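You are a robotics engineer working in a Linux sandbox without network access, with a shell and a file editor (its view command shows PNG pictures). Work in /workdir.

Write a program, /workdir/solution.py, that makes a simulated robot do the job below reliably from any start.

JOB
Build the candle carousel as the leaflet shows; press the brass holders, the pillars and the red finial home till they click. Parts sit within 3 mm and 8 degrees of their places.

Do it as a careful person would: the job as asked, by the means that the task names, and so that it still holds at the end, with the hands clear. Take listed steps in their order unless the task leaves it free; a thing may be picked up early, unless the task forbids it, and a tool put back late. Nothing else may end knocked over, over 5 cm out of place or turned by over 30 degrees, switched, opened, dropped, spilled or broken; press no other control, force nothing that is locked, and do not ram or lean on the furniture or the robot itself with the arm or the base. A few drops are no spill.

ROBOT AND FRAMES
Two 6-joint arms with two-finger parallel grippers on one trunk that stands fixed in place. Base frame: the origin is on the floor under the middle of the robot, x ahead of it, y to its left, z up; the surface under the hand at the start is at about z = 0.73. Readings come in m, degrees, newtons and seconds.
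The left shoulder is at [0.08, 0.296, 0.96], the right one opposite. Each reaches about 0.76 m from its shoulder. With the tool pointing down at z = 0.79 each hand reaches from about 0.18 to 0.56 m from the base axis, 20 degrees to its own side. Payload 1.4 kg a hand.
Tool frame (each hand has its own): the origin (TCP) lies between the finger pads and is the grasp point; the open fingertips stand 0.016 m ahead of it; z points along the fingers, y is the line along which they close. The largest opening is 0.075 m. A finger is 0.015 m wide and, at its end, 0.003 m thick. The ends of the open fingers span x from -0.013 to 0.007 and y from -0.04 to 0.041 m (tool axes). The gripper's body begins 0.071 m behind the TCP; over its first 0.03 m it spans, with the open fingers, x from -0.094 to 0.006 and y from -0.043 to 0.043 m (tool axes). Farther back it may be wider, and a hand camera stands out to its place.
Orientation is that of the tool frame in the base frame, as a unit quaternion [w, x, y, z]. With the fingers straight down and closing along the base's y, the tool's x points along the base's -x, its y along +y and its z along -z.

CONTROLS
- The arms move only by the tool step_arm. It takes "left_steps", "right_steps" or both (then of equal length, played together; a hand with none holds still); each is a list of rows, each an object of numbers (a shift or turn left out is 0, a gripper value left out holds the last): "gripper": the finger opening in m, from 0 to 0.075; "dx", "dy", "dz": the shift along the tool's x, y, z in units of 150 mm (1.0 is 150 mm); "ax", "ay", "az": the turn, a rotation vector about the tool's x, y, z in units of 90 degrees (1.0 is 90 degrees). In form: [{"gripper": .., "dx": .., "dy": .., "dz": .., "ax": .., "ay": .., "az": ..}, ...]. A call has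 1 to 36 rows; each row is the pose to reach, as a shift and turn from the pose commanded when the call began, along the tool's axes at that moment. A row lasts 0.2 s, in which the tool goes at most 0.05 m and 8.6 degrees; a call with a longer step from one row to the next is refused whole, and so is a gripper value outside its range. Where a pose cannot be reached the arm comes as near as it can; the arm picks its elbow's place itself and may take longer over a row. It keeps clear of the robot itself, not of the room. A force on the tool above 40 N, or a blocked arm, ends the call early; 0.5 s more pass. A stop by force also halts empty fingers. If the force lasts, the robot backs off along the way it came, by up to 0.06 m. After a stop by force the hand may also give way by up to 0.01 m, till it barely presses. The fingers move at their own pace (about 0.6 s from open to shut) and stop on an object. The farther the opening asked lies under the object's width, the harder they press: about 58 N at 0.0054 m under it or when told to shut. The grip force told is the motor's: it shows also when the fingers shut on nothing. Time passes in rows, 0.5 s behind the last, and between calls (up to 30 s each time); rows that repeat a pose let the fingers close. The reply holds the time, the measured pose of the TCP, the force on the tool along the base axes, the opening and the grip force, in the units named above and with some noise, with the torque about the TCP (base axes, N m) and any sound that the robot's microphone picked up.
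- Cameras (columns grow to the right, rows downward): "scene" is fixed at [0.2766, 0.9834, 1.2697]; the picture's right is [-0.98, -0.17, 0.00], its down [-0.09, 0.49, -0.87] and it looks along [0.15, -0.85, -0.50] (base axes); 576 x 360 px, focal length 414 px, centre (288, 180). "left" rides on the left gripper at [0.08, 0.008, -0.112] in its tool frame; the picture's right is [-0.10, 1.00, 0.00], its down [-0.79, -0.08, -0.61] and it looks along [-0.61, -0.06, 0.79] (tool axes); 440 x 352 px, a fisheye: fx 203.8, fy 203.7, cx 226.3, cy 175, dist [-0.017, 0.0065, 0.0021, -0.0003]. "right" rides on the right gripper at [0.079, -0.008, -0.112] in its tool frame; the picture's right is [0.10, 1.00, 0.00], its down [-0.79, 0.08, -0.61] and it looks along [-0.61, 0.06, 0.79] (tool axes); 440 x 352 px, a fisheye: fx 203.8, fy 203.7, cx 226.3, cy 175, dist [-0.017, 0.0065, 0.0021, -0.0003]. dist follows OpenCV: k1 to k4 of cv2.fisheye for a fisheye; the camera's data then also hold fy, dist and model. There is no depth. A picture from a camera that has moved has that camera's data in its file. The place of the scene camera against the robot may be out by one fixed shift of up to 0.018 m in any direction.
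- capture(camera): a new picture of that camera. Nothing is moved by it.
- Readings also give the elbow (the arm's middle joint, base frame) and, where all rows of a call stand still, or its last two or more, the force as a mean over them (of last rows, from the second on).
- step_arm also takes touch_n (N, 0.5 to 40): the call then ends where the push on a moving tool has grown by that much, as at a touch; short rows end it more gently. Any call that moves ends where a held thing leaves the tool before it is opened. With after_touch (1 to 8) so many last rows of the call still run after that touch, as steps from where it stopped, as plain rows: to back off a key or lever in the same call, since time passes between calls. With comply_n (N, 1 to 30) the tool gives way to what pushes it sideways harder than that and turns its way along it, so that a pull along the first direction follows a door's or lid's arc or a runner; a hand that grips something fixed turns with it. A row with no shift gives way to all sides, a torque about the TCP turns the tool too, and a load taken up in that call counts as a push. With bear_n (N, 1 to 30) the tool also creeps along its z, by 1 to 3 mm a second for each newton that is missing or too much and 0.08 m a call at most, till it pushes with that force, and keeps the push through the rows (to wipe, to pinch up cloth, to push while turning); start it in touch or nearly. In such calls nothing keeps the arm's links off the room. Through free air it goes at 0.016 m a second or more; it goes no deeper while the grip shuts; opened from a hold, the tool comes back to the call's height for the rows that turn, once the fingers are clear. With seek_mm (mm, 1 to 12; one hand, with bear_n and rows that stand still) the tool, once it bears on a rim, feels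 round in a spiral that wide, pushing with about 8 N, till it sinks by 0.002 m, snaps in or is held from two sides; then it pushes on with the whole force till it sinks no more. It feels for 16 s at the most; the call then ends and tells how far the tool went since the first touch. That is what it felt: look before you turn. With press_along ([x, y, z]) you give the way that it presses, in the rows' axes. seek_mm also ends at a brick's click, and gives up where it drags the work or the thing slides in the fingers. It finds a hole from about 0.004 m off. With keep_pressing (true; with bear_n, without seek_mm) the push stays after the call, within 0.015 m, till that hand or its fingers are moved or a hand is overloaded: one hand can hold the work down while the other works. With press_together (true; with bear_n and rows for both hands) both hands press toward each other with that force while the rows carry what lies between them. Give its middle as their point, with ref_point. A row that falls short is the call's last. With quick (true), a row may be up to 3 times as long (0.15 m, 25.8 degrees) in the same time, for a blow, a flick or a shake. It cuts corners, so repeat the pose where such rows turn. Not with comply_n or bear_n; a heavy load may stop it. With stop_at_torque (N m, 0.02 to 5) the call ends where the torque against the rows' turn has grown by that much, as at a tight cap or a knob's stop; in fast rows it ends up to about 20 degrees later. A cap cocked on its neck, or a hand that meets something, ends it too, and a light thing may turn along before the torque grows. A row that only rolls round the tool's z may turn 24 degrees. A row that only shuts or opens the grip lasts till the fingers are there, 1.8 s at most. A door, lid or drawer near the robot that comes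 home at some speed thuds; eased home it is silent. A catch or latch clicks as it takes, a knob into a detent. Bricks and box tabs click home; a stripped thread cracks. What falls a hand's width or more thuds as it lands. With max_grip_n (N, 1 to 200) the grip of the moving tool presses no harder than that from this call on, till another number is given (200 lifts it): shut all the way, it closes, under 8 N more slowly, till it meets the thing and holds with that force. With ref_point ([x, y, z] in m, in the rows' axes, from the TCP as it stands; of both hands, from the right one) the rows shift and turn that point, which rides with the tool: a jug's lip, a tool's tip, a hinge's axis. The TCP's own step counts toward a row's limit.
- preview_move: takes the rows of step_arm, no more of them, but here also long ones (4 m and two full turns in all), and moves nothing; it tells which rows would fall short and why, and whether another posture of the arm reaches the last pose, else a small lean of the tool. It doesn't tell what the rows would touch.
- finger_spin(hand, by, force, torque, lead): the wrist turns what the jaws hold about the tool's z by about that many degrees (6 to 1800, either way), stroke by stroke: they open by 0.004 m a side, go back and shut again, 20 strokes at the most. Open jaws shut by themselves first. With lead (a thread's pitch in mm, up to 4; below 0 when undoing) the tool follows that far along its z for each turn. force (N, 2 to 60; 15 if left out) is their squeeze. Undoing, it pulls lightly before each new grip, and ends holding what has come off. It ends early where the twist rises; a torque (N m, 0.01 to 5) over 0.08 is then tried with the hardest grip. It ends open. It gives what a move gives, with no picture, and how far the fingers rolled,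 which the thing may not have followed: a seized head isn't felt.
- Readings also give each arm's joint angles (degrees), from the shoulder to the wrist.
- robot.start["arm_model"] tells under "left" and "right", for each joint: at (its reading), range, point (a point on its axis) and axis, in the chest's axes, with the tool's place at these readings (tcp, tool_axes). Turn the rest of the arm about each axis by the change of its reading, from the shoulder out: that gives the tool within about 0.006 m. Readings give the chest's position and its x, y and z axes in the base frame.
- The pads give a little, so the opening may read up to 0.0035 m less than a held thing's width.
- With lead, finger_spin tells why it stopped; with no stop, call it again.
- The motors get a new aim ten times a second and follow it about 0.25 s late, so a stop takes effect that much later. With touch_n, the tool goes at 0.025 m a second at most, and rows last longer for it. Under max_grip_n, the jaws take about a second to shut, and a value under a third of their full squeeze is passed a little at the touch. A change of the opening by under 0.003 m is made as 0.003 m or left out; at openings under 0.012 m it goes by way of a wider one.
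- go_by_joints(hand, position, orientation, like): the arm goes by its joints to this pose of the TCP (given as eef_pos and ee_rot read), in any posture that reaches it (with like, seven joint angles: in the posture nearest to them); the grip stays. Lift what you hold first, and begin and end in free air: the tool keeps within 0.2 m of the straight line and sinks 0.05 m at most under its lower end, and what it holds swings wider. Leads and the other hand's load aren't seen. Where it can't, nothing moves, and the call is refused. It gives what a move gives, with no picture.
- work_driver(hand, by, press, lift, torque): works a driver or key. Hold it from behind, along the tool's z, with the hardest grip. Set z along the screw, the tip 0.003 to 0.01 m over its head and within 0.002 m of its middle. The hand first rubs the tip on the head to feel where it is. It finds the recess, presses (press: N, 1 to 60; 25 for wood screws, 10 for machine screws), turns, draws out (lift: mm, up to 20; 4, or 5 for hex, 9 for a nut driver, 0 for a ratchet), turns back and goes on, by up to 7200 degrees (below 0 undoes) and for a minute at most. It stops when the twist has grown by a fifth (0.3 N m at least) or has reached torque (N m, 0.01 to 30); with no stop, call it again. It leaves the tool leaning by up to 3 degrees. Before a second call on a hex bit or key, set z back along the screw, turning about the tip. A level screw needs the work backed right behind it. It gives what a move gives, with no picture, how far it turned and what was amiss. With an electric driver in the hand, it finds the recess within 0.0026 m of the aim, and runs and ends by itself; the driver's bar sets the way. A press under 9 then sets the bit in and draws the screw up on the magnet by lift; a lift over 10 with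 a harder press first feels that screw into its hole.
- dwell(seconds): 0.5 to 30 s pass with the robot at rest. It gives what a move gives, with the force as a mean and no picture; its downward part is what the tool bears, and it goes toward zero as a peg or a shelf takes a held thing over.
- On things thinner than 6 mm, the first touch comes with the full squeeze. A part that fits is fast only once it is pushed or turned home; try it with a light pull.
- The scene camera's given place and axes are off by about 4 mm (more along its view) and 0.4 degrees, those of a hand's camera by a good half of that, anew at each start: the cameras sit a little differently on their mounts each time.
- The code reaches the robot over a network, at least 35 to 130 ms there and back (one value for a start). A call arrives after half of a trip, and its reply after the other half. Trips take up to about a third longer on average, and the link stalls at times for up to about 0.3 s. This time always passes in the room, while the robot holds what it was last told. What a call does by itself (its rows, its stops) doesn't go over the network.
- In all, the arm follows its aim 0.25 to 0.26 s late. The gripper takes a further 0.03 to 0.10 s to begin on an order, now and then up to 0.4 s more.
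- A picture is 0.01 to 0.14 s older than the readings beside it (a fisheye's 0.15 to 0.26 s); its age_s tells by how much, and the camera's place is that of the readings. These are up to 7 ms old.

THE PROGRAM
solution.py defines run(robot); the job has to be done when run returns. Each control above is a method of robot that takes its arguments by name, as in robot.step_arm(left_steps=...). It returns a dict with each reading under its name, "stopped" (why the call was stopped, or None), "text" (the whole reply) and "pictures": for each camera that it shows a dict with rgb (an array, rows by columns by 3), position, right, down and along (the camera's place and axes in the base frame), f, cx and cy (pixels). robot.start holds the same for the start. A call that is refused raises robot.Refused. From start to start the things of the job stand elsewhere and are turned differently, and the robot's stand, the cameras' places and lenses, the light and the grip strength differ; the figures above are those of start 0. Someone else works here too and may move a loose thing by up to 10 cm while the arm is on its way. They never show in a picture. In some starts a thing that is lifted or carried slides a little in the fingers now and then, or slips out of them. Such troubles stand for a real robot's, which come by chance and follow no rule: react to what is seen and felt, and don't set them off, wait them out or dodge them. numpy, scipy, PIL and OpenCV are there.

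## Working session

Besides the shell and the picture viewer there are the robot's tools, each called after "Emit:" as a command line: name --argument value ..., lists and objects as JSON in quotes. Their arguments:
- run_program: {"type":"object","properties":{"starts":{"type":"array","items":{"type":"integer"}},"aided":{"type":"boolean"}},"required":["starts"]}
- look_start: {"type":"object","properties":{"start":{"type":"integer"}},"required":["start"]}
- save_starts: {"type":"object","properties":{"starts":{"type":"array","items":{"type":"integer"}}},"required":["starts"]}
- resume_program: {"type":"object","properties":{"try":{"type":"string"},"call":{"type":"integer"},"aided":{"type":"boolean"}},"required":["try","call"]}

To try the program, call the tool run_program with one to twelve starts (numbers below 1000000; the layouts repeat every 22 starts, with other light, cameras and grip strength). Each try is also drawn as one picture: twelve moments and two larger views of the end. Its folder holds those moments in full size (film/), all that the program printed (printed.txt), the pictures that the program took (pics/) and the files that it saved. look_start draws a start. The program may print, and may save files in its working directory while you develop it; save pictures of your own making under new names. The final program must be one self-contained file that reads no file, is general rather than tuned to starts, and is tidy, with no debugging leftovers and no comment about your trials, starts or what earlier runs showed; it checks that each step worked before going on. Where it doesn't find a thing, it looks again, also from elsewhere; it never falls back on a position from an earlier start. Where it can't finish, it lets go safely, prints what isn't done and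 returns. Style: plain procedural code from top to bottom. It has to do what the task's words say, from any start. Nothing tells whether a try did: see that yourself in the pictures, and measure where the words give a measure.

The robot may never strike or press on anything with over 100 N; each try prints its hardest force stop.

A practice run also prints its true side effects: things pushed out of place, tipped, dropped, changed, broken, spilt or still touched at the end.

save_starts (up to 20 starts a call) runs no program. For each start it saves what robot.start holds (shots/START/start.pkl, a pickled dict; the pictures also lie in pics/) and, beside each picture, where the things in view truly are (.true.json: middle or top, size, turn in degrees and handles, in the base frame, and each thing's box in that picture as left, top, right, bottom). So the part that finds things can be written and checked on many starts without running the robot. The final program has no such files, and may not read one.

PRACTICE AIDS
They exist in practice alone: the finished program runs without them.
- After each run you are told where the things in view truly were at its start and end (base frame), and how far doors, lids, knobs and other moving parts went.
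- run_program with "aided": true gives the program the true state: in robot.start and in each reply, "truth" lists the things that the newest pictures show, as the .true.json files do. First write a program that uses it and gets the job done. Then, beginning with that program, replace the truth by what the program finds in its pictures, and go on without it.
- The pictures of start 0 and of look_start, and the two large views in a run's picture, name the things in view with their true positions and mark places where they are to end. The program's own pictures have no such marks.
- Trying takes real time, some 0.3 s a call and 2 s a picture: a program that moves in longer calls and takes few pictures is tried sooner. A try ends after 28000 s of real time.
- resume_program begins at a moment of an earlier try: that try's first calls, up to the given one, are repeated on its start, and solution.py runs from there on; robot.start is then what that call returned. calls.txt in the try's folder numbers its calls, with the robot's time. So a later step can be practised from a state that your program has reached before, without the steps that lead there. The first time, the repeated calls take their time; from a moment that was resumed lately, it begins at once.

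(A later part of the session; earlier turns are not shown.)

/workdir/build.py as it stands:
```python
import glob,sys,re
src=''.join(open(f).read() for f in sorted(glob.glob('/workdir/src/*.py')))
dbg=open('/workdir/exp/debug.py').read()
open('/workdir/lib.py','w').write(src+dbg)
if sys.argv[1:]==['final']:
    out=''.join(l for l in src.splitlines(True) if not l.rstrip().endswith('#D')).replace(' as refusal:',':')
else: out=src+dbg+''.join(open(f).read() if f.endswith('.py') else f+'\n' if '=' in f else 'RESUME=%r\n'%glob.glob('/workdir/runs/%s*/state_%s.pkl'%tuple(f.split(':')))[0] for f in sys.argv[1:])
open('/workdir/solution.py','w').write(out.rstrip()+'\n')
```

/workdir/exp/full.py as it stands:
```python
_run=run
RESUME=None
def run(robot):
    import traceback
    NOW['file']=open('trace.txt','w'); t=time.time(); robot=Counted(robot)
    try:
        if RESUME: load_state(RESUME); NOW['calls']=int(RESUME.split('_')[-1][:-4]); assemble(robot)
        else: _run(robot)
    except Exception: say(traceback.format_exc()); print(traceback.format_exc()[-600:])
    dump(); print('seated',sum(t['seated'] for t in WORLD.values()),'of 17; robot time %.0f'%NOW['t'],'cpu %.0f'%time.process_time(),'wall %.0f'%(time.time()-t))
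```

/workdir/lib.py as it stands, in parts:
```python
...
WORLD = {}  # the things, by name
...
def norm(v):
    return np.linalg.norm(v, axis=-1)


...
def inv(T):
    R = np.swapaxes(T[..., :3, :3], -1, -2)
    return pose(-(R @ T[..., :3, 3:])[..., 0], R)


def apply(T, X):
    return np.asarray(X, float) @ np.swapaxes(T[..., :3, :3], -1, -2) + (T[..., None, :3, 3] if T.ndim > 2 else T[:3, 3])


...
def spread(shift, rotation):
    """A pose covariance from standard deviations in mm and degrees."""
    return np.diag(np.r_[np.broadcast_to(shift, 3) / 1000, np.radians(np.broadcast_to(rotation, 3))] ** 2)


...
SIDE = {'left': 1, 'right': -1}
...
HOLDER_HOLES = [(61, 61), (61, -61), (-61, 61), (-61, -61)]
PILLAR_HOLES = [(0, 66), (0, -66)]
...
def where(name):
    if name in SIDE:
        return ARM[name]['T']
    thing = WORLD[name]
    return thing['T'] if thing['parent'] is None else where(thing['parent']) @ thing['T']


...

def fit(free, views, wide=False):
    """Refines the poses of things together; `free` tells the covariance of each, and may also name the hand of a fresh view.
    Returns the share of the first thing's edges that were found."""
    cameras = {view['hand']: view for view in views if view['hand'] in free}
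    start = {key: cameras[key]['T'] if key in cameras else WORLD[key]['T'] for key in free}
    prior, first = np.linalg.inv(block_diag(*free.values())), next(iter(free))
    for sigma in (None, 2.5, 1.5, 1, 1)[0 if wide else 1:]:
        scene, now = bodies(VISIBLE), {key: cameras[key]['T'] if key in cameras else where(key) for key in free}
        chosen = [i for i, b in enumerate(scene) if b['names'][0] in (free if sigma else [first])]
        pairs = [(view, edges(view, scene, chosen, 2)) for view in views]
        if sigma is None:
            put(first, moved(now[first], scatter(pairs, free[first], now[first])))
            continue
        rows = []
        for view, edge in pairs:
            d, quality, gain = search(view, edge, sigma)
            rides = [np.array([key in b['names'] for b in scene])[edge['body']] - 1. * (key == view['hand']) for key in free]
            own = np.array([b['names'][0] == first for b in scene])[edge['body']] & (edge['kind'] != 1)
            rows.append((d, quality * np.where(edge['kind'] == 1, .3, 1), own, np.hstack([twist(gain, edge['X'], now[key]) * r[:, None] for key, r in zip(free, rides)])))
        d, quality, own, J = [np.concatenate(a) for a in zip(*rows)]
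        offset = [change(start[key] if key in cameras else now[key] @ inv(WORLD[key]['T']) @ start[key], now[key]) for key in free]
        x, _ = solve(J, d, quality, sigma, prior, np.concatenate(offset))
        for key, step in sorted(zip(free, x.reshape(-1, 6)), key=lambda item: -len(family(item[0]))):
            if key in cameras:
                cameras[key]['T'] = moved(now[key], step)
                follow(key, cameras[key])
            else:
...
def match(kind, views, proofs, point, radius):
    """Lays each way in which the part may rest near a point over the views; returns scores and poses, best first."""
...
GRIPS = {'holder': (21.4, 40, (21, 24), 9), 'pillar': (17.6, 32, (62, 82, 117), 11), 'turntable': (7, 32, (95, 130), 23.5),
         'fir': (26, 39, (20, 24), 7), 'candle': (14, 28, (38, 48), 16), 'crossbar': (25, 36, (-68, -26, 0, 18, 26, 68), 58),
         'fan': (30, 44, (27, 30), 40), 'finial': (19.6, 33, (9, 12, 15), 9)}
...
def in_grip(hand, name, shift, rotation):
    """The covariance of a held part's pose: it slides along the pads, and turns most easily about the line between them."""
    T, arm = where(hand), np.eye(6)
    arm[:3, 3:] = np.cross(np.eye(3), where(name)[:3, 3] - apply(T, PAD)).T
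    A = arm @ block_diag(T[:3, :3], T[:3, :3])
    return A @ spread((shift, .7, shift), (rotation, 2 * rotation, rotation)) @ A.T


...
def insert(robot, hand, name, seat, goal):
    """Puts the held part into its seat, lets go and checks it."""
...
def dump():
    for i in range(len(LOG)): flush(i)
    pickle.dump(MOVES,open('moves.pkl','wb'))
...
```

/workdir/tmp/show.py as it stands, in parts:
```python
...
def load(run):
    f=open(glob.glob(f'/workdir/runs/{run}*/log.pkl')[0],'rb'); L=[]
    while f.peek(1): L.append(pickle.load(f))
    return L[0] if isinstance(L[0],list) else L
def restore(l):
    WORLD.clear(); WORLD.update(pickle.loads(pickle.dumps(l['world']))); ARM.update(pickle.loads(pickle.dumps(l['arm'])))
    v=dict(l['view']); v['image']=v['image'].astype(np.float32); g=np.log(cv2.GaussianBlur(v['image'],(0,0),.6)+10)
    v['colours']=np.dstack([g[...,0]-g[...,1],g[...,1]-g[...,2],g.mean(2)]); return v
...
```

```bash
cd /workdir; cat tmp/tr.sh; cat tmp/ed.py; cat tmp/show.py
grep -v "vigour\|aimed\|pushed\|== call\|examine" runs/026_start28/trace.txt | cut -c1-170 | head -230
```

```text
#!/bin/bash
# tr.sh RUN from to
f=$(ls -d /workdir/runs/$1* | head -1)/trace.txt
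sed -E "s/\"(left|right) joints allow[^\"]*\",? ?//" $f | grep -v 'None \[\] F' | sed -n "${2:-1},${3:-100000}p" | tr -s ' ' | cut -c1-${4:-150}
def sub(f,a,b):
    import glob
    f=glob.glob('/workdir/src/'+f+'*')[0] if '/' not in f else f
    s=open(f).read(); assert s.count(a)==1,(f,s.count(a),a); open(f,'w').write(s.replace(a,b))
"""show.py run out half zoom idx[:name] ...   crops of logged views with the model's edges; half=0 -> whole picture"""
import sys,pickle,glob; sys.path.insert(0,'/workdir')
from lib import *
def load(run):
    f=open(glob.glob(f'/workdir/runs/{run}*/log.pkl')[0],'rb'); L=[]
    while f.peek(1): L.append(pickle.load(f))
    return L[0] if isinstance(L[0],list) else L
def restore(l):
    WORLD.clear(); WORLD.update(pickle.loads(pickle.dumps(l['world']))); ARM.update(pickle.loads(pickle.dumps(l['arm'])))
    v=dict(l['view']); v['image']=v['image'].astype(np.float32); g=np.log(cv2.GaussianBlur(v['image'],(0,0),.6)+10)
    v['colours']=np.dstack([g[...,0]-g[...,1],g[...,1]-g[...,2],g.mean(2)]); return v
def paint(v,half,k,name=None,dots=True,text=''):
    im=cv2.resize(v['image'].astype(np.uint8)[...,::-1],None,fx=k,fy=k,interpolation=cv2.INTER_CUBIC)
    if dots:
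        scene=bodies(VISIBLE); e=edges(v,scene,[i for i,b in enumerate(scene) if b['role']!='backdrop'],2)
        for p in project(v,e['X']): cv2.circle(im,tuple(np.round((p+.5)*k-.5).astype(int)),int(k>3),(255,255,0),-1)
    if half:
        u=project(v,apply(where(name),SHAPES[WORLD[name]['kind']][0]['middle'])) if isinstance(name,str) else project(v,np.array(name)) if name is not None else np.array([226,150])
        im=cv2.getRectSubPix(im,(int(2*half*k),)*2,tuple((u+.5)*k))
    else: im=im[:int(235*k)]
    im=im[::-1,::-1].copy(); cv2.putText(im,text,(3,12),0,.45,(0,255,255),1); return im
def sheet(ims,cols,out='/workdir/tmp/a.png'):
    ims=list(ims)
    while len(ims)%cols and len(ims)>cols: ims.append(ims[0]*0)
    cv2.imwrite(out,np.vstack([np.hstack(ims[i:i+cols]) for i in range(0,len(ims),cols)]))
if __name__=='__main__':
    L=load(sys.argv[1])
    if len(sys.argv)==2: print([(i,l['tag']) for i,l in enumerate(L)]); sys.exit()
    cols,half,k=int(sys.argv[2]),float(sys.argv[3]),float(sys.argv[4]); ims=[]
    for a in sys.argv[5:]:
        i,_,name=a.partition(':'); dots=not i.endswith('n'); i=int(i.rstrip('n')); v=restore(L[i])
        ims.append(paint(v,half,k,name.replace('_',' ') or None,dots,f"{i} {L[i]['tag']}"))
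    sheet(ims,cols)
  34/4    look right fit 0.60 innov [ 0.6 -4.3  1.2  0.  -0.3 -0.1] base [-0.  0. -0.]
  34/4 HOLDER holder 1 [61. 61. 12.] cost 0.3
  34/4   plan holder 1 [-175.  399.    0.] t0 h-52 cost 0.3 left lean 14/-0 at [ 0. -1. 27.]
  53/5    look left fit 0.55 innov [ 1.1 -3.6 -2.   0.1 -0.1  0.4] base [0. 0. 0.]
  53/5   plan holder 1 [-176.  407.    3.] t41 h-90 cost 0.4 left lean 14/0 at [-1. -0. 27.]
  61/6   plan holder 1 [-175.  398.    0.] t0 h-39 cost 0.3 left lean 14/-0 at [ 0. -1. 27.]
  69/7   plan holder 1 [-182.  406.    3.] t44 h-50 cost 0.4 left lean 14/0 at [-1.  0. 27.]
  78/8   plan holder 1 [-175.  398.    0.] t1 h-179 cost 0.3 left lean 14/0 at [-1.  0. 27.]
  92/10   at holder 1 share 0.62 cover 0.45 [ 0.2 -0.4  0.2 -0.2  0.2  0. ] miss [-1.97  1.36 -2.1 ]
 101/11   held holder 1 opening 20.7 share 0.68 moved [-2.7 -0.5  0.9  1.3 -3.6 -0.2] lean 11/1 at [-1.  1. 27.]
 101/11   carry holder 1 cost 0.4 to seat
 119/13    look right fit 0.58 innov [ 0.9 -3.6 -2.8 -0.6 -0.1  0. ] base [-0.4 -0.1 -0.2]
 119/13    measure 0.65 off [-1.8  2.3 20.6] tilt [ 1.2 -1.7] F [-0.  0.  1.] TT 
 123/15    measure 0.64 off [-3.9  2.5  9.1] tilt [ 1.  -0.9] F [ 4. -1.  1.] TT 
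 132/17    measure 0.55 off [-0.3  0.4  6.5] tilt [ 1.5 -1.4] F [ 1. -1. -0.] TT 
 143/17    !! left None ['heard: snap'] F [ 0.4 -0.5 25.6]
 148/19   SEATED? holder 1 click True share 0.61 off [ 0.8 -0.2  0.1] tilt [-0.9  1.4]
 148/19 HOLDER holder 0 [ 61. -61.  12.] cost 0.7
 148/19   plan holder 0 [-178.   -7.    3.] t42 h-119 cost 0.7 left lean 28/0 at [-1. -1. 27.]
 167/20   plan holder 0 [-184.  -17.   -1.] t1 h-159 cost 0.7 left lean 28/0 at [ 0.  1. 27.]
 182/22   at holder 0 share 0.37 cover 0.73 [-0.2 -0.1  0.1  0.1 -0.3  0. ] miss [ 0.56 -0.67 -3.12]
 190/23   held holder 0 opening 26.0 share 0.32 moved [ 0.1  0.  -2.5 -0.5  5.8  2. ] lean 34/-2 at [ 1.  2. 23.]
 190/23   carry holder 0 cost 1.5 to seat
 202/25    refit 0.32
 202/25    measure 0.70 off [-14.2   8.4  31.1] tilt [-5.8 -1.4] F [ 1. -0.  1.] TT 
 210/27    measure 0.68 off [-1.8 -1.2 15.2] tilt [-0.6 -0.5] F [-5.  2. -0.] TT 
 224/28    look left fit 0.69 innov [ 0.4  0.8 -0.9 -0.   0.  -0.1] base [ 0.7  0.7 -0.4]
 224/29    look right fit 0.68 innov [-0.1  0.3  0.1 -0.   0.1  0. ] base [-0.5 -1.   0.2]
 224/29    measure 0.70 off [ 2.4 -0.7 10. ] tilt [-1.9 -0.6] F [-0. -0. -0.] TT 
 228/31    measure 0.67 off [-1.5 -0.9 15.5] tilt [ 0.6 -0.3] F [-4.  2.  0.] TT 
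 242/32    look left fit 0.70 innov [ 0.   0.  -0.5 -0.1 -0.  -0.1] base [ 0.5  0.9 -0.3]
 242/33    look right fit 0.68 innov [-0.   0.2 -0.2  0.1  0.   0.1] base [-0.7 -0.9  0.2]
 242/33    measure 0.67 off [ 0.4 -0.5 10.4] tilt [ 0.8 -0.4] F [ 0. -0.  0.] TT 
 246/35    measure 0.70 off [-0.1 -1.2 10.1] tilt [ 1.  -0.3] F [ 5. -3. -0.] TT 
 254/36    look left fit 0.72 innov [ 0.7  0.7  0.8 -0.  -0.2 -0.1] base [ 0.5  0.9 -0.1]
 254/37    look right fit 0.66 innov [-0.2 -0.1  0.1 -0.  -0.   0. ] base [-0.6 -0.9  0.2]
 254/37    measure 0.66 off [ 3.6 -1.5  9.8] tilt [ 0.6 -0.1] F [-1.  1.  0.] TT 
 258/39    measure 0.68 off [ 2.2 -1.6  9.7] tilt [-0.5  0.2] F [ 6. -3. -1.] TT 
 271/40    look left fit 0.68 innov [ 0.6  0.5  0.7  0.  -0.1 -0.1] base [ 0.6  1.  -0.3]
 271/41    look right fit 0.68 innov [ 0.  -0.1  0.   0.  -0.  -0. ] base [-0.5 -1.1  0.2]
 271/41    measure 0.71 off [ 4.6 -0.3  9.3] tilt [-1.9 -0.6] F [-1. -1. -1.] TT 
 273/41    !! left stopped in row 1 (left hand): the held thing left the tool; the commanded pose is now the measured one ['stopped in row 1 (left hand): the held thing l
 275/43    refit 0.05
 275/43    measure 0.13 off [ 2.8  1.2 18.4] tilt [ 11.8 -10.4] F [-0.  0. -1.] TT 
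 289/45    refit 0.12
 289/45    measure 0.12 off [ 3.3 -1.4 17.3] tilt [ 13.6 -10.7] F [ 0.  0. -0.] TT 
 292/45 LOST holder 0 [ 63. -62.  30.] t18 h-38
 310/47 HOLDER holder 2 [ 61. -61.  12.] cost 0.7
 310/47   plan holder 2 [-184.  102.   -0.] t0 h77 cost 0.7 right lean 28/-0 at [-1. -1. 27.]
 325/49   at holder 2 share 0.73 cover 0.45 [ 0.5  0.8 -0.3  0.1 -0.2 -0. ] miss [-1.62  2.05 -3.98]
 333/50   held holder 2 opening 20.7 share 0.76 moved [-1.5  0.2  1.1 -0.1  1.1 -0.2] lean 29/-1 at [-2. -3. 26.]
 333/50   carry holder 2 cost 0.9 to seat
 346/52    look left fit 0.69 innov [ 1.1  1.2  0.4 -0.2 -0.4  0.2] base [ 1.   0.2 -0.2]
 346/52    measure 0.74 off [ 0.7 -3.9 25.3] tilt [1.4 0.4] F [0. 0. 1.] TT 
 349/54    measure 0.61 off [-2.4  1.1 11.4] tilt [0.1 0.8] F [2. 2. 1.] TT 
 362/56    measure 0.69 off [ 0.2 -0.3  6.5] tilt [-3.2  0. ] F [-1. -0. -2.] TT 
 370/56    !! right None ['heard: snap'] F [-3.9 -2.1 18.5]
 376/57    look right fit 0.77 innov [ 0.1 -0.6 -0.9  0.1 -0.1 -0. ] base [-0.9 -0.5  0.2]
 376/58    look left fit 0.67 innov [-0.5 -0.6  0.3 -0.  -0.  -0. ] base [ 0.8  0.6 -0.3]
 376/58   SEATED? holder 2 click True share 0.74 off [-0.4  0.   1.1] tilt [-1.8 -1. ]
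 376/58 HOLDER holder 3 [-61.  61.  12.] cost 0.4
 376/58   plan holder 3 [-89. 273.   3.] t42 h-149 cost 0.4 left lean -7/0 at [-0.  0. 27.]
 391/59   plan holder 3 [-95. 269.   0.] t1 h6 cost 0.2 left lean 0/0 at [ 0. -0. 27.]
 403/61   at holder 3 share 0.64 cover 0.35 [ 0.7 -0.2 -0.2 -0.3 -2.2  0. ] miss [-0.35  1.46 -1.78]
 413/62   held holder 3 opening 19.9 share 0.79 moved [-1.5 -1.5 -0.   3.8 -2.9  0.6] lean -4/2 at [ 6. -0. 24.]
 413/62   carry holder 3 cost 0.7 to seat
 425/64    look right fit 0.64 innov [ 0.3 -1.6 -1.2  0.3  0.  -0.1] base [-0.8 -0.7  0.2]
 425/64    measure 0.73 off [-1.7 -0.1 19.7] tilt [1.5 1.2] F [-1.  0.  1.] TT 
 428/66    measure 0.73 off [ 0.9  1.  12.9] tilt [-0.   0.7] F [ 0. -1.  0.] TT 
 443/67    look left fit 0.75 innov [ 0.6  0.4 -0.1 -0.1  0.3  0.1] base [ 1.   0.6 -0.1]
 443/68    look right fit 0.64 innov [-0.2 -0.  -0.2 -0.  -0.   0.1] base [-1.1 -0.7  0.2]
 443/68    measure 0.74 off [-2.3  2.3  9.6] tilt [2.1 1. ] F [ 1. -1. -1.] TT 
 446/70    measure 0.74 off [-1.4  0.   9.5] tilt [0.3 0.3] F [ 2. -1. -0.] TT 
 458/71    look left fit 0.74 innov [1.1 0.2 0.6 0.  0.1 0.2] base [ 1.   0.7 -0.2]
 458/72    look right fit 0.64 innov [ 0.   0.  -0.  -0.1 -0.  -0. ] base [-1.1 -0.7  0.1]
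 458/72    measure 0.75 off [-0.9  1.   9.5] tilt [ 1.  -0.1] F [-0. -1.  0.] TT 
 461/74    measure 0.73 off [-0.7  0.4 10.2] tilt [-0.1 -0.4] F [ 4. -2. -2.] TT 
 471/75    look left fit 0.75 innov [ 1.   0.1  0.7  0.  -0.   0.2] base [ 1.1  0.6 -0. ]
 471/76    look right fit 0.63 innov [ 0.1  0.  -0.1  0.  -0.   0. ] base [-1.1 -0.7  0.2]
 471/76    measure 0.70 off [2.  0.4 9.3] tilt [-0.4 -0.3] F [ 1. -0. -1.] TT 
 474/78    measure 0.77 off [-1.2  0.8 13.1] tilt [-0.2 -0.6] F [ 2. -1. -2.] TT 
 485/79    look left fit 0.74 innov [ 0.2 -0.2  0.8 -0.   0.1  0.1] base [ 1.3  0.7 -0.3]
 485/80    look right fit 0.64 innov [-0.1  0.2 -0.2 -0.   0.  -0. ] base [-1.3 -0.7  0.1]
 485/80    measure 0.74 off [-0.9 -1.9  6.9] tilt [0.5 0.4] F [-0. -0. -2.] TT 
 491/81    look left fit 0.74 innov [-0.3 -0.2  0.2  0.   0.1 -0.1] base [ 1.3  0.6 -0.1]
 491/82    look right fit 0.64 innov [-0.   0.1 -0.1 -0.  -0.   0. ] base [-1.3 -0.6  0.2]
 491/82    measure 0.69 off [-0.9 -2.   5.7] tilt [0.8 0.7] F [-1.  0. -2.] TT 
 514/84   SEATED? holder 3 click False share 0.81 off [-0.1 -0.6  1.3] tilt [-1.  -1.8]
 514/84 HOLDER holder 3 [-61.  61.  12.] cost 0.2
 514/84   plan holder 3 [-61.  60.  13.] t2 h-120 cost 0.2 left lean 0/0 at [ 0. -0. 27.]
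 529/86   at holder 3 share 0.73 cover 0.63 [-0.1 -0.1  0.2 -0.2 -0.  -0. ] miss [-0.61 -1.14 -2.54]
 536/87   held holder 3 opening 19.9 share 0.74 moved [ 0.2 -0.5 -0.2  0.9 -0.2  0. ] lean -1/1 at [-0.  0. 28.]
 536/87   carry holder 3 cost 0.2 to seat
 546/88    look left fit 0.53 innov [-0.3  0.8  0.7  0.1  0.4  0. ] base [-1.3  0.9 -0.6]
 546/89    look right fit 0.51 innov [-0.8 -1.  -1.1  0.2  0.   0.1] base [0.2 3.5 0.2]
 546/89    measure 0.60 off [-3.7 -4.7 14.5] tilt [ 1.4 -0.2] F [ 3. -1. -3.] TT 
 549/91    measure 0.61 off [-2.8 -2.   6.5] tilt [1.2 0.4] F [ 3. -3. -4.] TT 
 563/92    look left fit 0.74 innov [ 0.4 -0.5  0.3 -0.1 -0.  -0.1] base [-1.9  0.1 -0.2]
 563/93    look right fit 0.65 innov [-0.1  0.2  0.2  0.1  0.   0.1] base [-1.9 -0.5  0.1]
 563/93    measure 0.67 off [ 0.5 -1.8  1.5] tilt [1.1 0.7] F [ 1. -1. -3.] TT 
 570/93    !! left None ['heard: snap'] F [-1.5 -1.1 19.1]
 575/95   SEATED? holder 3 click True share 0.75 off [-0.1 -0.5  0.4] tilt [ 0.3 -0.4]
 575/95 HOLDER holder 0 [-61. -61.  12.] cost 1.4
 575/95   plan holder 0 [  3. -46.  23.] t42 h17 cost 1.4 left lean 42/0 at [-2.  1. 26.]
 589/96   plan holder 0 [ 15. -45.  23.] t43 h146 cost 0.2 left lean 0/-0 at [ 0. -0. 27.]
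 604/98   at holder 0 share 0.48 cover 0.17 [ 0.3 -0.  -0.2 -0.6  0.3 -0.6] miss [ 2.08 -0.28 -2.8 ]
 614/99   held holder 0 opening 20.2 share 0.48 moved [-4.6  0.7  0.1 -1.  -9.5 -0. ] lean -9/1 at [ 3.  0. 26.]
 614/99   carry holder 0 cost 0.5 to seat
 620/99    preview [ 16.  16. 104.  29. -18. -21.] 16 right hand would fall short: row 15, 16 (row 15: the arm would meet the other arm; short by 0.007 m and 2.0 degrees;
 620/99    preview [ 16.  16. 104.  29. -18. -21.] 16 right hand would fall short: row 15, 16 (row 15: the arm would meet the other arm; short by 0.007 m and 2.0 degrees;
 620/99    preview [ 16.  16. 104.  29. -18. -21.] 16 right hand would fall short: row 15, 16 (row 15: the arm would meet the other arm; short by 0.007 m and 2.0 degrees;
 620/99 no way for right [ 0.45 -0.16  0.93] leeway 58 gaps [35.49 29.05]
 627/101    measure 0.74 off [ 0.3 -0.7 19.9] tilt [-2.8 -1.9] F [ 1. -0.  1.] TT 
 630/103    measure 0.63 off [ 1.7  0.1 14.2] tilt [0.  0.6] F [-2.  0.  1.] TT 
 642/105    measure 0.70 off [-1.9 -1.3  6.7] tilt [3.  4.5] F [ 0.  1. -2.] TT 
 654/105    !! left None ['heard: snap'] F [-1.5  0.1 24.9]
 659/107   SEATED? holder 0 click True share 0.72 off [-0.5  0.2  0.4] tilt [0.6 0. ]
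 659/107 PILLAR pillar 0 [ 0 66  9] cost 0.8
 659/107   plan pillar 0 [  25. -165.    3.] t0 h0 cost 0.8 left lean 35/0 at [ 0.  0. 62.]
 678/109   at pillar 0 share 0.78 cover 0.37 [-0.3  0.3 -0.2  0.6  0.6  0. ] miss [-2.42  1.42 -3.19]
 685/110   held pillar 0 opening 16.8 share 0.79 moved [-1.9  0.1  1.8 -0.3 -2.1 -0. ] lean 34/-0 at [ 0.  0. 62.]
 685/110   carry pillar 0 cost 0.7 to seat
 698/111    look left fit 0.71 innov [-0.4 -0.1  0.4  0.1 -0.1 -0.1] base [0.7 0.8 0. ]
 698/112    measure 0.81 off [-0.  -2.8 25.2] tilt [0.4 0.4] F [-4.  1.  0.] TT 
 701/114    measure 0.76 off [ 1.1 -2.2 14.8] tilt [-0.2  0.2] F [0. 0. 1.] TT 
 709/116    measure 0.75 off [1.4 0.5 0.8] tilt [-0.5 -0.4] F [ 0.  0. -1.] TT 
 713/116    !! left None ['heard: snap'] F [-2.5  0.2 13.1]
 719/118   SEATED? pillar 0 click True share 0.71 off [0.3 0.1 0.1] tilt [ 0.3 -0. ]
 719/118 PILLAR pillar 1 [  0 -66   9] cost 0.5
 719/118   plan pillar 1 [  25. -230.    3.] t0 h0 cost 0.5 right lean 21/0 at [ 0. -0. 62.]
 737/120   at pillar 1 share 0.78 cover 0.29 [ 0.1  0.  -0.3 -0.2  0.3  0. ] miss [-1.45  0.79 -2.63]
 747/121   held pillar 1 opening 16.8 share 0.81 moved [-0.6 -0.1  1.  -0.2  0.2 -0.2] lean 23/-0 at [ 4.  1. 67.]
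 747/121   carry pillar 1 cost 0.8 to seat
 759/123    measure 0.77 off [-3.6  0.3 22.3] tilt [1.1 0.8] F [0. 0. 1.] TT 
 763/125    measure 0.77 off [-1.7 -3.  11.3] tilt [0.9 0.9] F [3. 1. 2.] TT 
 777/127    measure 0.80 off [-0.   0.4  2.3] tilt [1.2 0.5] F [-1. -0.  0.] TT 
 785/127    !! right None ['heard: snap'] F [-2.7 -2.4 19.3]
 791/129   SEATED? pillar 1 click True share 0.81 off [0.5 0.2 0.6] tilt [-0.1 -0.1]
 791/129 TURNTABLE turntable [0 0 6] cost 1.0
 791/129   plan turntable [  26. -331.    3.] t1 h33 cost 1.0 right lean 35/0 at [-0.  0. 95.]
 814/131   at turntable share 0.60 cover 0.43 [ 0.5  0.3 -0.7  0.1 -0.  -0. ] miss [-4.2  -0.37 -2.59]
 823/132   held turntable opening 7.0 share 0.63 moved [-0.4 -0.7 -0.9 -0.3  0.6 -1.1] lean 38/-0 at [  5.   4. 102.]
 823/132   carry turntable cost 1.6 to seat
 844/134    measure 0.60 off [-2.  -5.3 30.5] tilt [-0.1  1.7] F [-4. -4. -1.] TT [-0.1  1.6]
 848/136    measure 0.67 off [-5.  -4.4 24.4] tilt [0.7 1.1] F [ 1.  1. -0.] TT [0.7 1.1]
 860/138    measure 0.72 off [ 0.3 -0.8  6.5] tilt [0.2 1. ] F [-1.  0. -1.] TT [0.2 1. ]
 865/140    measure 0.72 off [ 0.1 -1.  -0.2] tilt [0.6 1.2] F [-2. -1. -3.] TT [0.6 1.2]
 872/142   SEATED? turntable click False share 0.67 off [-0.  -1.  -0.1] tilt [1.6 1.7]
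 872/142   hole at -16
 872/142 FIR fir 1 [-31.   0.  27.] cost 0.5
 872/142   plan fir 1 [-189.  -96.    0.] t0 h173 cost 0.5 left lean -7/0 at [ 0.  0. 23.]
 900/144   at fir 1 share 0.76 cover 0.60 [-0.  -0.1 -0.4 -0.1  0.3 -0. ] miss [-5.48 -3.24 -4.52]
 909/145   held fir 1 opening 24.1 share 0.78 moved [ 1.1  0.1 -2.3  0.  -0.4  0. ] lean -7/0 at [ 1.  1. 21.]
 909/145   carry fir 1 cost 0.5 to seat
 924/147    measure 0.53 off [ 0.2 -3.3 19.6] tilt [-0.9  1. ] F [-2.  2.  0.] TT [2.  1.6]
 928/149    measure 0.56 off [ 1.3 -1.  10.8] tilt [-0.3  0.5] F [-3.  2. -0.] TT [1.9 1.2]
 935/151    measure 0.53 off [-0.4  1.1  0.3] tilt [4.8 1.1] F [ 0. -0. -0.] TT [-2.   1.2]
 943/153   SEATED? fir 1 click False share 0.60 off [-0.3  0.2 -0.9] tilt [0.4 1.1]
 943/153   hole at 106
 966/154   spindle left opening 7.6 F [-0.3 -0.4  0.7]
 993/154   turned -105 miss [-3.6 -0.2  1.   0.1  0.3 -0.2] F [-3.8  0.1  0.2]
 999/155   hole at 6
 999/155 FIR fir 0 [ 16. -27.  27.] cost 1.1
 999/155   plan fir 0 [ -20. -247.   -0.] t1 h-157 cost 1.1 right lean 42/0 at [-0.  0. 24.]
1018/157   at fir 0 share 0.72 cover 0.20 [ 0.2  1.  -0.3 -0.1  0.1  0. ] miss [-4.63 -5.42 -1.84]
1028/158   held fir 0 opening 24.4 share 0.56 moved [-0.4 -0.1 -0.9  0.1  0.2 -0. ] lean 42/0 at [-0. -0. 20.]
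1028/158   carry fir 0 cost 2.7 to seat
1044/160    measure 0.48 off [-0.7  2.  21.3] tilt [ 0.6 -0.7] F [-1. -1.  0.] TT [-0.1  2.8]
1047/162    measure 0.54 off [ 1.8  0.1 11.2] tilt [-0.1 -0.5] F [-2. -2.  1.] TT [-0.2  2.8]
1062/164    measure 0.59 off [-0.6 -0.8  0.2] tilt [-1.1  0. ] F [-1.  0.  0.] TT [-1.3  2.1]
1068/165    look right fit 0.60 innov [-0.2 -0.  -0.2  0.1  0.1  0.2] base [ 0.8 -0.5  0.5]
1068/166    look left fit 0.57 innov [ 0.4  0.4  0.1  0.   0.  -0.1] base [-0.7  1.  -0.4]
1068/166   SEATED? fir 0 click False share 0.66 off [ 0.5  0.  -0.7] tilt [ 1.2 -0.3]
1068/166   hole at 130
1096/167   spindle left opening 8.1 F [ 0.6 -0.5 -0.3]
1129/167   turned -115 miss [-4.4 -1.5  1.4  0.2  0.2 -0.4] F [-3.4  0.6 -1.6]
1135/168    look left fit 0.55 innov [ 0.8  1.7 -0.3 -0.3 -0.1  0.1] base [ 1.4 -0.3 -0.1]
1135/168   hole at 14
1135/168 FIR fir 2 [16. 27. 27.] cost 1.5
1135/168   plan fir 2 [-198. -267.  -12.] t1 h-164 cost 1.5 right lean -14/0 at [-0.  1. 27.]
1154/170   at fir 2 share 0.59 cover 0.76 [ 0.2  0.1  0.1 -0.1  0.2  0. ] miss [-0.01 -1.1  -0.59]
1161/171   held fir 2 opening 24.1 share 0.63 moved [ 0.3 -0.1 -0.7  0.3 -0.4  0.1] lean -15/-0 at [-0.  1. 27.]
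1161/171   carry fir 2 cost 1.2 to seat
1179/173    measure 0.59 off [-6.8  3.  21. ] tilt [ 1.1 -0.9] F [-4. -2.  0.] TT [1.4 0.2]
1183/175    measure 0.51 off [-1.2 -0.6 13.4] tilt [1.2 0.3] F [2. 2. 1.] TT [1.4 0.1]
1198/177    measure 0.54 off [ 3.7 -3.6  7.2] tilt [-0.8 -3.5] F [ 0. -0.  0.] TT [-1.7 -0.8]
1205/179    measure 0.55 off [ 2.8 -2.9  7.4] tilt [-1.4 -0.3] F [3. 4. 1.] TT [-2.6 -0.4]
1217/181    measure 0.54 off [-2.3  2.5 -0.4] tilt [-0.8 -1.1] F [ 0. -1. -0.] TT [-2.6 -0.5]
1223/183   SEATED? fir 2 click False share 0.36 off [-2.6  1.2 -0.6] tilt [-4.2  1.5]
1223/183 CANDLE candle 0 [61. 61. 24.] cost 0.3
1223/183   plan candle 0 [-145. -170.    0.] t0 h0 cost 0.3 left lean 14/0 at [-0. -0. 38.]
1254/185   at candle 0 share 0.83 cover 0.64 [ 0.1 -0.4 -0.1  0.1  0.1 -0. ] miss [-0.66 -0.58 -3.24]
1264/186   held candle 0 opening 12.9 share 0.84 moved [-2.  -0.2 -0.1  0.1 -1.2 -0. ] lean 13/0 at [-1.  2. 36.]
1264/186   carry candle 0 cost 0.4 to seat
1277/188    measure 0.76 off [-1.   0.5 30.1] tilt [ 0.5 -0. ] F [-1.  0.  0.] TT 
1281/190    measure 0.75 off [ 1.1 -0.9 23.9] tilt [-0.8  0.5] F [2. 0. 0.] TT 
1294/192    measure 0.72 off [0.1 0.1 2.3] tilt [0.1 0.2] F [-1.  0. -1.] TT 
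1300/194    measure 0.71 off [ 0.3 -0.1  0.8] tilt [0.4 0.3] F [-1.  0. -1.] TT 
1305/196    look right fit 0.53 innov [ 0.3 -0.2 -0.2  0.   0.1 -0. ] base [ 0.6 -0.9  0.3]
1305/196   SEATED? candle 0 click False share 0.84 off [-0.   0.2 -0.5] tilt [-0.2  0.4]
1305/196 CANDLE candle 1 [ 61. -61.  24.] cost 0.9
1305/196   plan candle 1 [-145. -230.    0.] t0 h0 cost 0.9 right lean 35/0 at [ 0.  0. 48.]
1334/198   at candle 1 share 0.84 cover 0.47 [ 0.8 -0.4 -0.4  0.3  0.3  0. ] miss [-1.77  0.21 -1.02]
1344/199   held candle 1 opening 12.6 share 0.87 moved [-2.6 -0.3  0.4  0.3 -1.6 -0.2] lean 34/-0 at [-1.  1. 40.]
1344/199   carry candle 1 cost 1.0 to seat
1361/201    look left fit 0.61 innov [-0.2  0.4  0.3 -0.  -0.2 -0.2] base [-1.7  1.1 -0.5]
1361/201    measure 0.82 off [ 5.2  0.7 35.8] tilt [-0.3 -1.1] F [-4. -1.  0.] TT 
1365/203    measure 0.70 off [-2.3  0.4 21.5] tilt [-0.4  0.6] F [1. 1. 1.] TT 
1379/204    look right fit 0.63 innov [ 1.9 -0.4 -0.2 -0.   0.   0.4] base [ 1.4 -1.   0.5]
1379/205    look left fit 0.61 innov [-0.3 -0.4 -0.3 -0.   0.  -0. ] base [-1.4  0.9 -0.5]
1379/205    measure 0.79 off [-1.2 -3.  16. ] tilt [-0.   2.3] F [-2. -2. -1.] TT 
1383/207    measure 0.76 off [-1.8 -0.2 14.2] tilt [0.3 0.7] F [ 6.  2. -0.] TT 
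1397/208    look right fit 0.59 innov [1.2 0.5 0.4 0.1 0.1 0.2] base [ 1.2 -0.5  0.3]
1397/209    look left fit 0.60 innov [-0.1  0.1  0.   0.1 -0.  -0.1] base [-1.3  0.8 -0.4]
1397/209    measure 0.68 off [ 1.1 -1.5  1.6] tilt [0.7 1.6] F [-1.  0. -1.] TT 
1402/210    look right fit 0.57 innov [-0.1  0.   0.3 -0.  -0.   0. ] base [ 1.2 -0.8  0.4]
1402/211    look left fit 0.60 innov [-0.1 -0.3  0.  -0.   0.  -0. ] base [-1.3  0.7 -0.3]
1402/211    measure 0.72 off [ 1.  -1.4  0.9] tilt [0.8 1.6] F [-2. -0. -1.] TT 
1408/213   SEATED? candle 1 click False share 0.83 off [ 0.1 -0.4  0.2] tilt [-1.2 -1.2]
1408/213 CANDLE candle 2 [-61.  61.  24.] cost 0.6
1408/213   plan candle 2 [-145. -290.    0.] t0 h0 cost 0.6 right lean 28/0 at [-0. -0. 48.]
1433/215   at candle 2 share 0.85 cover 0.61 [ 0.3 -0.6 -0.3  0.   0.3 -0. ] miss [-1.57 -0.43  0.35]
1439/216   held candle 2 opening 12.9 share 0.88 moved [-1.8  0.3  1.  -0.2 -0.7  0.2] lean 28/0 at [-0.  0. 49.]
1439/216   carry candle 2 cost 0.6 to seat
1453/217    look right fit 0.53 innov [-1.3 -0.9  1.9  0.1 -0.   0. ] base [ 0.1 -1.8 -0.1]
1453/218    measure 0.83 off [ 0.9 -3.7 28.4] tilt [0.3 0.5] F [-3. -4.  0.] TT 
1457/220    measure 0.82 off [ 2.2 -0.4 24.4] tilt [-0.5 -1. ] F [0. 1. 1.] TT 
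1470/221    look right fit 0.52 innov [-0.  -0.5 -0.3  0.1  0.1 -0. ] base [ 0.4 -0.6 -0.7]
1470/222    look left fit 0.57 innov [-0.6  0.   0.3 -0.1 -0.  -0.1] base [-0.3  0.9  0.6]
1470/222    measure 0.73 off [ 0.6 -0.3  2.2] tilt [ 0.4 -1.4] F [-1. -2. -0.] TT 
```

```bash
cd /workdir; cat runs/026_start*/printed.txt | grep seated; ls -la runs/026_start28/ | head -20; python build.py exp/full.py; cat > tmp/b1.py <<'E'
"""collect measure pairs in which the part had entered its seat"""
import sys,re,glob,pickle; sys.path.insert(0,'/workdir/tmp')
from show import *
out=[]
for d in sorted(glob.glob('/workdir/runs/026*')):
    try: L=load(d.split('/')[-1])
    except Exception as e: print(d,e); continue
    for line in open(d+'/trace.txt'):
        m=re.match(r'\s*\d+/(\d+)\s+measure (\S+) off \[(.*?)\]',line)
        if m:
            i=int(m[1]); off=np.array(m[3].split(),float)
            if i>len(L): continue
            l=L[i-1]; held=[n for n,t in l['world'].items() if t['parent'] in SIDE]
            if held and float(m[2])>.4:
                k=held[0].split()[0]; out.append(dict(run=d[-2:],i=i,name=held[0],off=off,entered=off[2]<GRIPS[k][3]-3.5 and norm(off[:2])<4,L=L[i-2:i]))
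print(len(out),sum(o['entered'] for o in out))
pickle.dump([o for o in out if o['entered']],open('/workdir/tmp/entered.pkl','wb'))
E
python tmp/b1.py
```

```text
seated 0 of 17; robot time 28 cpu 7 wall 42
seated 1 of 17; robot time 228 cpu 18 wall 395
seated 5 of 17; robot time 696 cpu 62 wall 931
seated 0 of 17; robot time 123 cpu 13 wall 192
seated 3 of 17; robot time 653 cpu 60 wall 1167
seated 17 of 17; robot time 1971 cpu 178 wall 2907
seated 5 of 17; robot time 508 cpu 55 wall 718
seated 3 of 17; robot time 456 cpu 51 wall 628
seated 2 of 17; robot time 258 cpu 28 wall 325
seated 0 of 17; robot time 115 cpu 14 wall 181
seated 5 of 17; robot time 915 cpu 64 wall 1057
seated 6 of 17; robot time 614 cpu 43 wall 845
total 341976
drwxr-xr-x  4 agent agent      4096 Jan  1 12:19 .
drwxr-xr-x 48 agent agent      4096 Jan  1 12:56 ..
-rw-r--r--  1 agent agent     25828 Jan  1  1970 calls.txt
drwxr-xr-x  2 agent agent      4096 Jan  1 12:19 film
-rw-r--r--  1 agent agent   1748629 Jan  1  1970 film.png
-rw-r--r--  1 agent agent 194773798 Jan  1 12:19 log.pkl
-rw-r--r--  1 agent agent    547349 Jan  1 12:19 moves.pkl
drwxr-xr-x  2 agent agent     20480 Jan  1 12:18 pics
-rw-r--r--  1 agent agent        51 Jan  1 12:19 printed.txt
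-rw-r--r--  1 agent agent    102063 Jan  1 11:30 solution.py
-rw-r--r--  1 agent agent   3736153 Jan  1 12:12 state_1049.pkl
-rw-r--r--  1 agent agent   1875289 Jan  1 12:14 state_1091.pkl
-rw-r--r--  1 agent agent   1875290 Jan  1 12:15 state_1116.pkl
-rw-r--r--  1 agent agent   1875290 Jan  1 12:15 state_1136.pkl
-rw-r--r--  1 agent agent   1875454 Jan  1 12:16 state_1154.pkl
-rw-r--r--  1 agent agent    634640 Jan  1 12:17 state_1176.pkl
-rw-r--r--  1 agent agent  13341679 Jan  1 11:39 state_205.pkl
-rw-r--r--  1 agent agent  11947530 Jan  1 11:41 state_248.pkl
-rw-r--r--  1 agent agent  14889469 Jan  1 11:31 state_30.pkl
/workdir/runs/026_start22 list index out of range
258 81
```

```bash
cd /workdir; df -h /workdir | tail -1; cat > tmp/b2.py <<'E'
import sys,re,glob,pickle; sys.path.insert(0,'/workdir/tmp')
from show import *
import lib
data=pickle.load(open('/workdir/tmp/entered.pkl','rb'))
src=open('/workdir/src/30_vision.py').read()
f=src[src.index('def fit('):].replace("if b['names'][0] in (free if sigma else [first])","if set(b['names']) & set(free if sigma else [first])").replace('def fit(','def fit2(')
f=f.replace("rows.append((d, quality * np.where(edge['kind'] == 1, .3, 1)","rows.append((d, quality * W(edge,scene,first) * np.where(edge['kind'] == 1, .3, 1)")
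exec(f,lib.__dict__)
def variants():
    one=lambda e,s,f:1
    def near(r,h=1):
        return lambda e,s,f:(.05+np.exp(-(norm(e['X']-where(f)[:3,3])/r)**2))*np.where(e['kind']==2,h,1)
    return {'none':None,'all':(one,1.5,.3),'all3':(one,3,.6),'holes':(lambda e,s,f:np.where(e['kind']==2,3,1),1.5,.3),'near80':(near(.08),1.5,.3),'near80h':(near(.08,3),1.5,.3),'near50h':(near(.05,3),1.5,.3)}
res={k:[] for k in variants()}; kinds=[]
for o in data:
    k=o['name'].split()[0]
    if k not in ('holder','pillar','candle'): continue
    kinds.append(k)
    for key,v in variants().items():
        views=[restore(l) for l in o['L']]
        hand=WORLD[o['name']]['parent']
        if v:
            lib.W=v[0]
            free={o['name']:in_grip(hand,o['name'],1.5,2.5),'base':spread(.01,.01)}
            free.update({w['hand']:w['cov']+spread(v[1],v[2]) for w in views})
            lib.fit2(free,views)
        x=apply(inv(where('base')),where(o['name'])[:3,3])*1000
        H=np.array(HOLDER_HOLES+PILLAR_HOLES); j=norm(H-x[:2]).argmin(); res[key].append(np.r_[x[:2]-H[j],x[2]])
kinds=np.array(kinds)
for key,r in res.items():
    r=np.array(r); print('%-8s'%key,*['%s n%d rms %.2f max %.1f'%(k,(kinds==k).sum(),np.sqrt((r[kinds==k,:2]**2).sum(1).mean()),norm(r[kinds==k,:2]).max()) for k in ('holder','pillar','candle')],sep=' | ')
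pickle.dump(res,open('/workdir/tmp/res.pkl','wb'))
use=[o for o in data if o['name'].split()[0] in ('holder','pillar','candle')]
for i,o in enumerate(use): print(o['run'],o['i'],o['name'],*[np.round(res[k][i],1) for k in ('none','all','near80h')])
E
python tmp/b2.py
```

```text
/dev/vda        252G  5.0G   77G   7% /
none     | holder n3 rms 1.52 max 2.0 | pillar n15 rms 1.20 max 2.0 | candle n10 rms 1.09 max 1.9
all      | holder n3 rms 1.58 max 2.2 | pillar n15 rms 0.69 max 1.3 | candle n10 rms 0.91 max 1.5
all3     | holder n3 rms 1.54 max 2.1 | pillar n15 rms 0.71 max 1.4 | candle n10 rms 1.07 max 1.8
holes    | holder n3 rms 1.55 max 2.1 | pillar n15 rms 0.69 max 1.3 | candle n10 rms 0.91 max 1.5
near80   | holder n3 rms 1.59 max 2.1 | pillar n15 rms 0.73 max 1.4 | candle n10 rms 0.81 max 1.2
near80h  | holder n3 rms 1.63 max 2.2 | pillar n15 rms 0.72 max 1.4 | candle n10 rms 0.81 max 1.2
near50h  | holder n3 rms 1.69 max 2.4 | pillar n15 rms 0.77 max 1.4 | candle n10 rms 0.75 max 1.1
23 19 holder 1 [-0.5  0.7 16.9] [-1.1  0.6 16.9] [-1.2  0.7 16.9]
24 13 pillar 1 [ 1.1 -0.6 10.3] [ 0.6 -0.4 10.5] [ 0.6 -0.2 10.5]
24 24 pillar 0 [ 1.9 -0.5  9.7] [ 0.6  0.4 10.2] [ 0.8  0.5 10.1]
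26 102 holder 0 [-1.   1.1 16.7] [-0.6  0.7 16.5] [-0.8  0.8 16.4]
28 93 holder 3 [ 0.7 -1.9 13.1] [-0.5 -2.1 13.1] [-0.6 -2.1 13.2]
28 116 pillar 0 [1.9 0.4 9.8] [1.3 0.1 9.8] [1.4 0.1 9.8]
28 127 pillar 1 [-0.   0.4 11.2] [-0.3  0.1 11.1] [-0.3  0.1 10.9]
28 192 candle 0 [ 0.1  0.1 26. ] [-0.2 -0.1 26. ] [-0.1 -0.  26. ]
28 194 candle 0 [ 0.3 -0.2 24.5] [ 0.1 -0.2 24.4] [ 0.2 -0.2 24.6]
28 209 candle 1 [ 1.1 -1.5 25.3] [-0.6 -0.8 25.3] [-0.6 -0.9 25.2]
28 211 candle 1 [ 1.  -1.4 24.6] [-0.5 -0.8 24.5] [-0.5 -0.9 24.5]
28 222 candle 2 [ 0.6 -0.2 25.9] [ 0.2  1.  25.8] [ 0.2  1.  25.7]
28 224 candle 2 [ 0.5 -0.4 25.7] [ 0.1  0.9 25.6] [ 0.1  0.6 25.4]
28 226 candle 2 [ 0.7 -0.1 25.5] [ 0.3  1.  25.4] [ 0.3  0.7 25.4]
28 228 candle 2 [ 0.8 -0.1 25.7] [ 0.2  1.5 25.5] [ 0.2  1.1 25.5]
28 239 candle 3 [-0.4 -1.1 25.3] [ 0.1 -0.8 25.1] [ 0.  -0.7 24.5]
28 241 candle 3 [ 0.1 -1.4 24.6] [ 0.1 -0.8 24.5] [ 0.  -0.6 23.9]
29 13 pillar 0 [ 0.5 -0.6 11. ] [-0.1 -0.5 11.2] [-0.2 -0.4 11.2]
29 24 pillar 1 [ 0.6 -0.6 10.3] [ 0.7 -0.5 10.5] [ 0.7 -0.5 10.6]
30 13 pillar 0 [ 1.3 -0.  10.5] [ 0.5 -0.1 10.9] [ 0.4 -0.1 10.8]
30 24 pillar 1 [ 1.4  0.8 10.2] [ 0.9  0.5 10.6] [ 1.   0.6 10.5]
31 13 pillar 0 [ 0.8 -0.6 10. ] [ 0.7 -0.6 10.1] [ 0.7 -0.6 10.1]
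31 24 pillar 1 [ 0.2 -0.1 10.4] [ 0.  -0.2 10.6] [ 0.  -0.2 10.6]
32 13 pillar 1 [-0.  -0.3 11. ] [-0.4 -0.2 11.3] [-0.5 -0.1 11.2]
35 13 pillar 0 [ 1.3 -0.1 10.3] [ 0.4 -0.6 10.5] [ 0.3 -0.7 10.5]
35 24 pillar 1 [ 1.2 -1.2 10.4] [-0.1 -0.4 11. ] [-0.1 -0.4 10.9]
41 13 pillar 0 [ 0.4 -0.5 10.6] [ 0.  -0.2 10.8] [ 0.4  0.1 10.7]
41 24 pillar 1 [ 0.5 -0.5 10.6] [-0.1 -0.2 11.1] [-0.  -0.1 11.1]
```

```bash
cd /workdir; python tmp/show.py 026_start28 4 32 6 91:holder_3 92:holder_3 91n:holder_3 92n:holder_3 80:holder_3 81:holder_3 80n:holder_3 81n:holder_3
```

```text
(no output)
```

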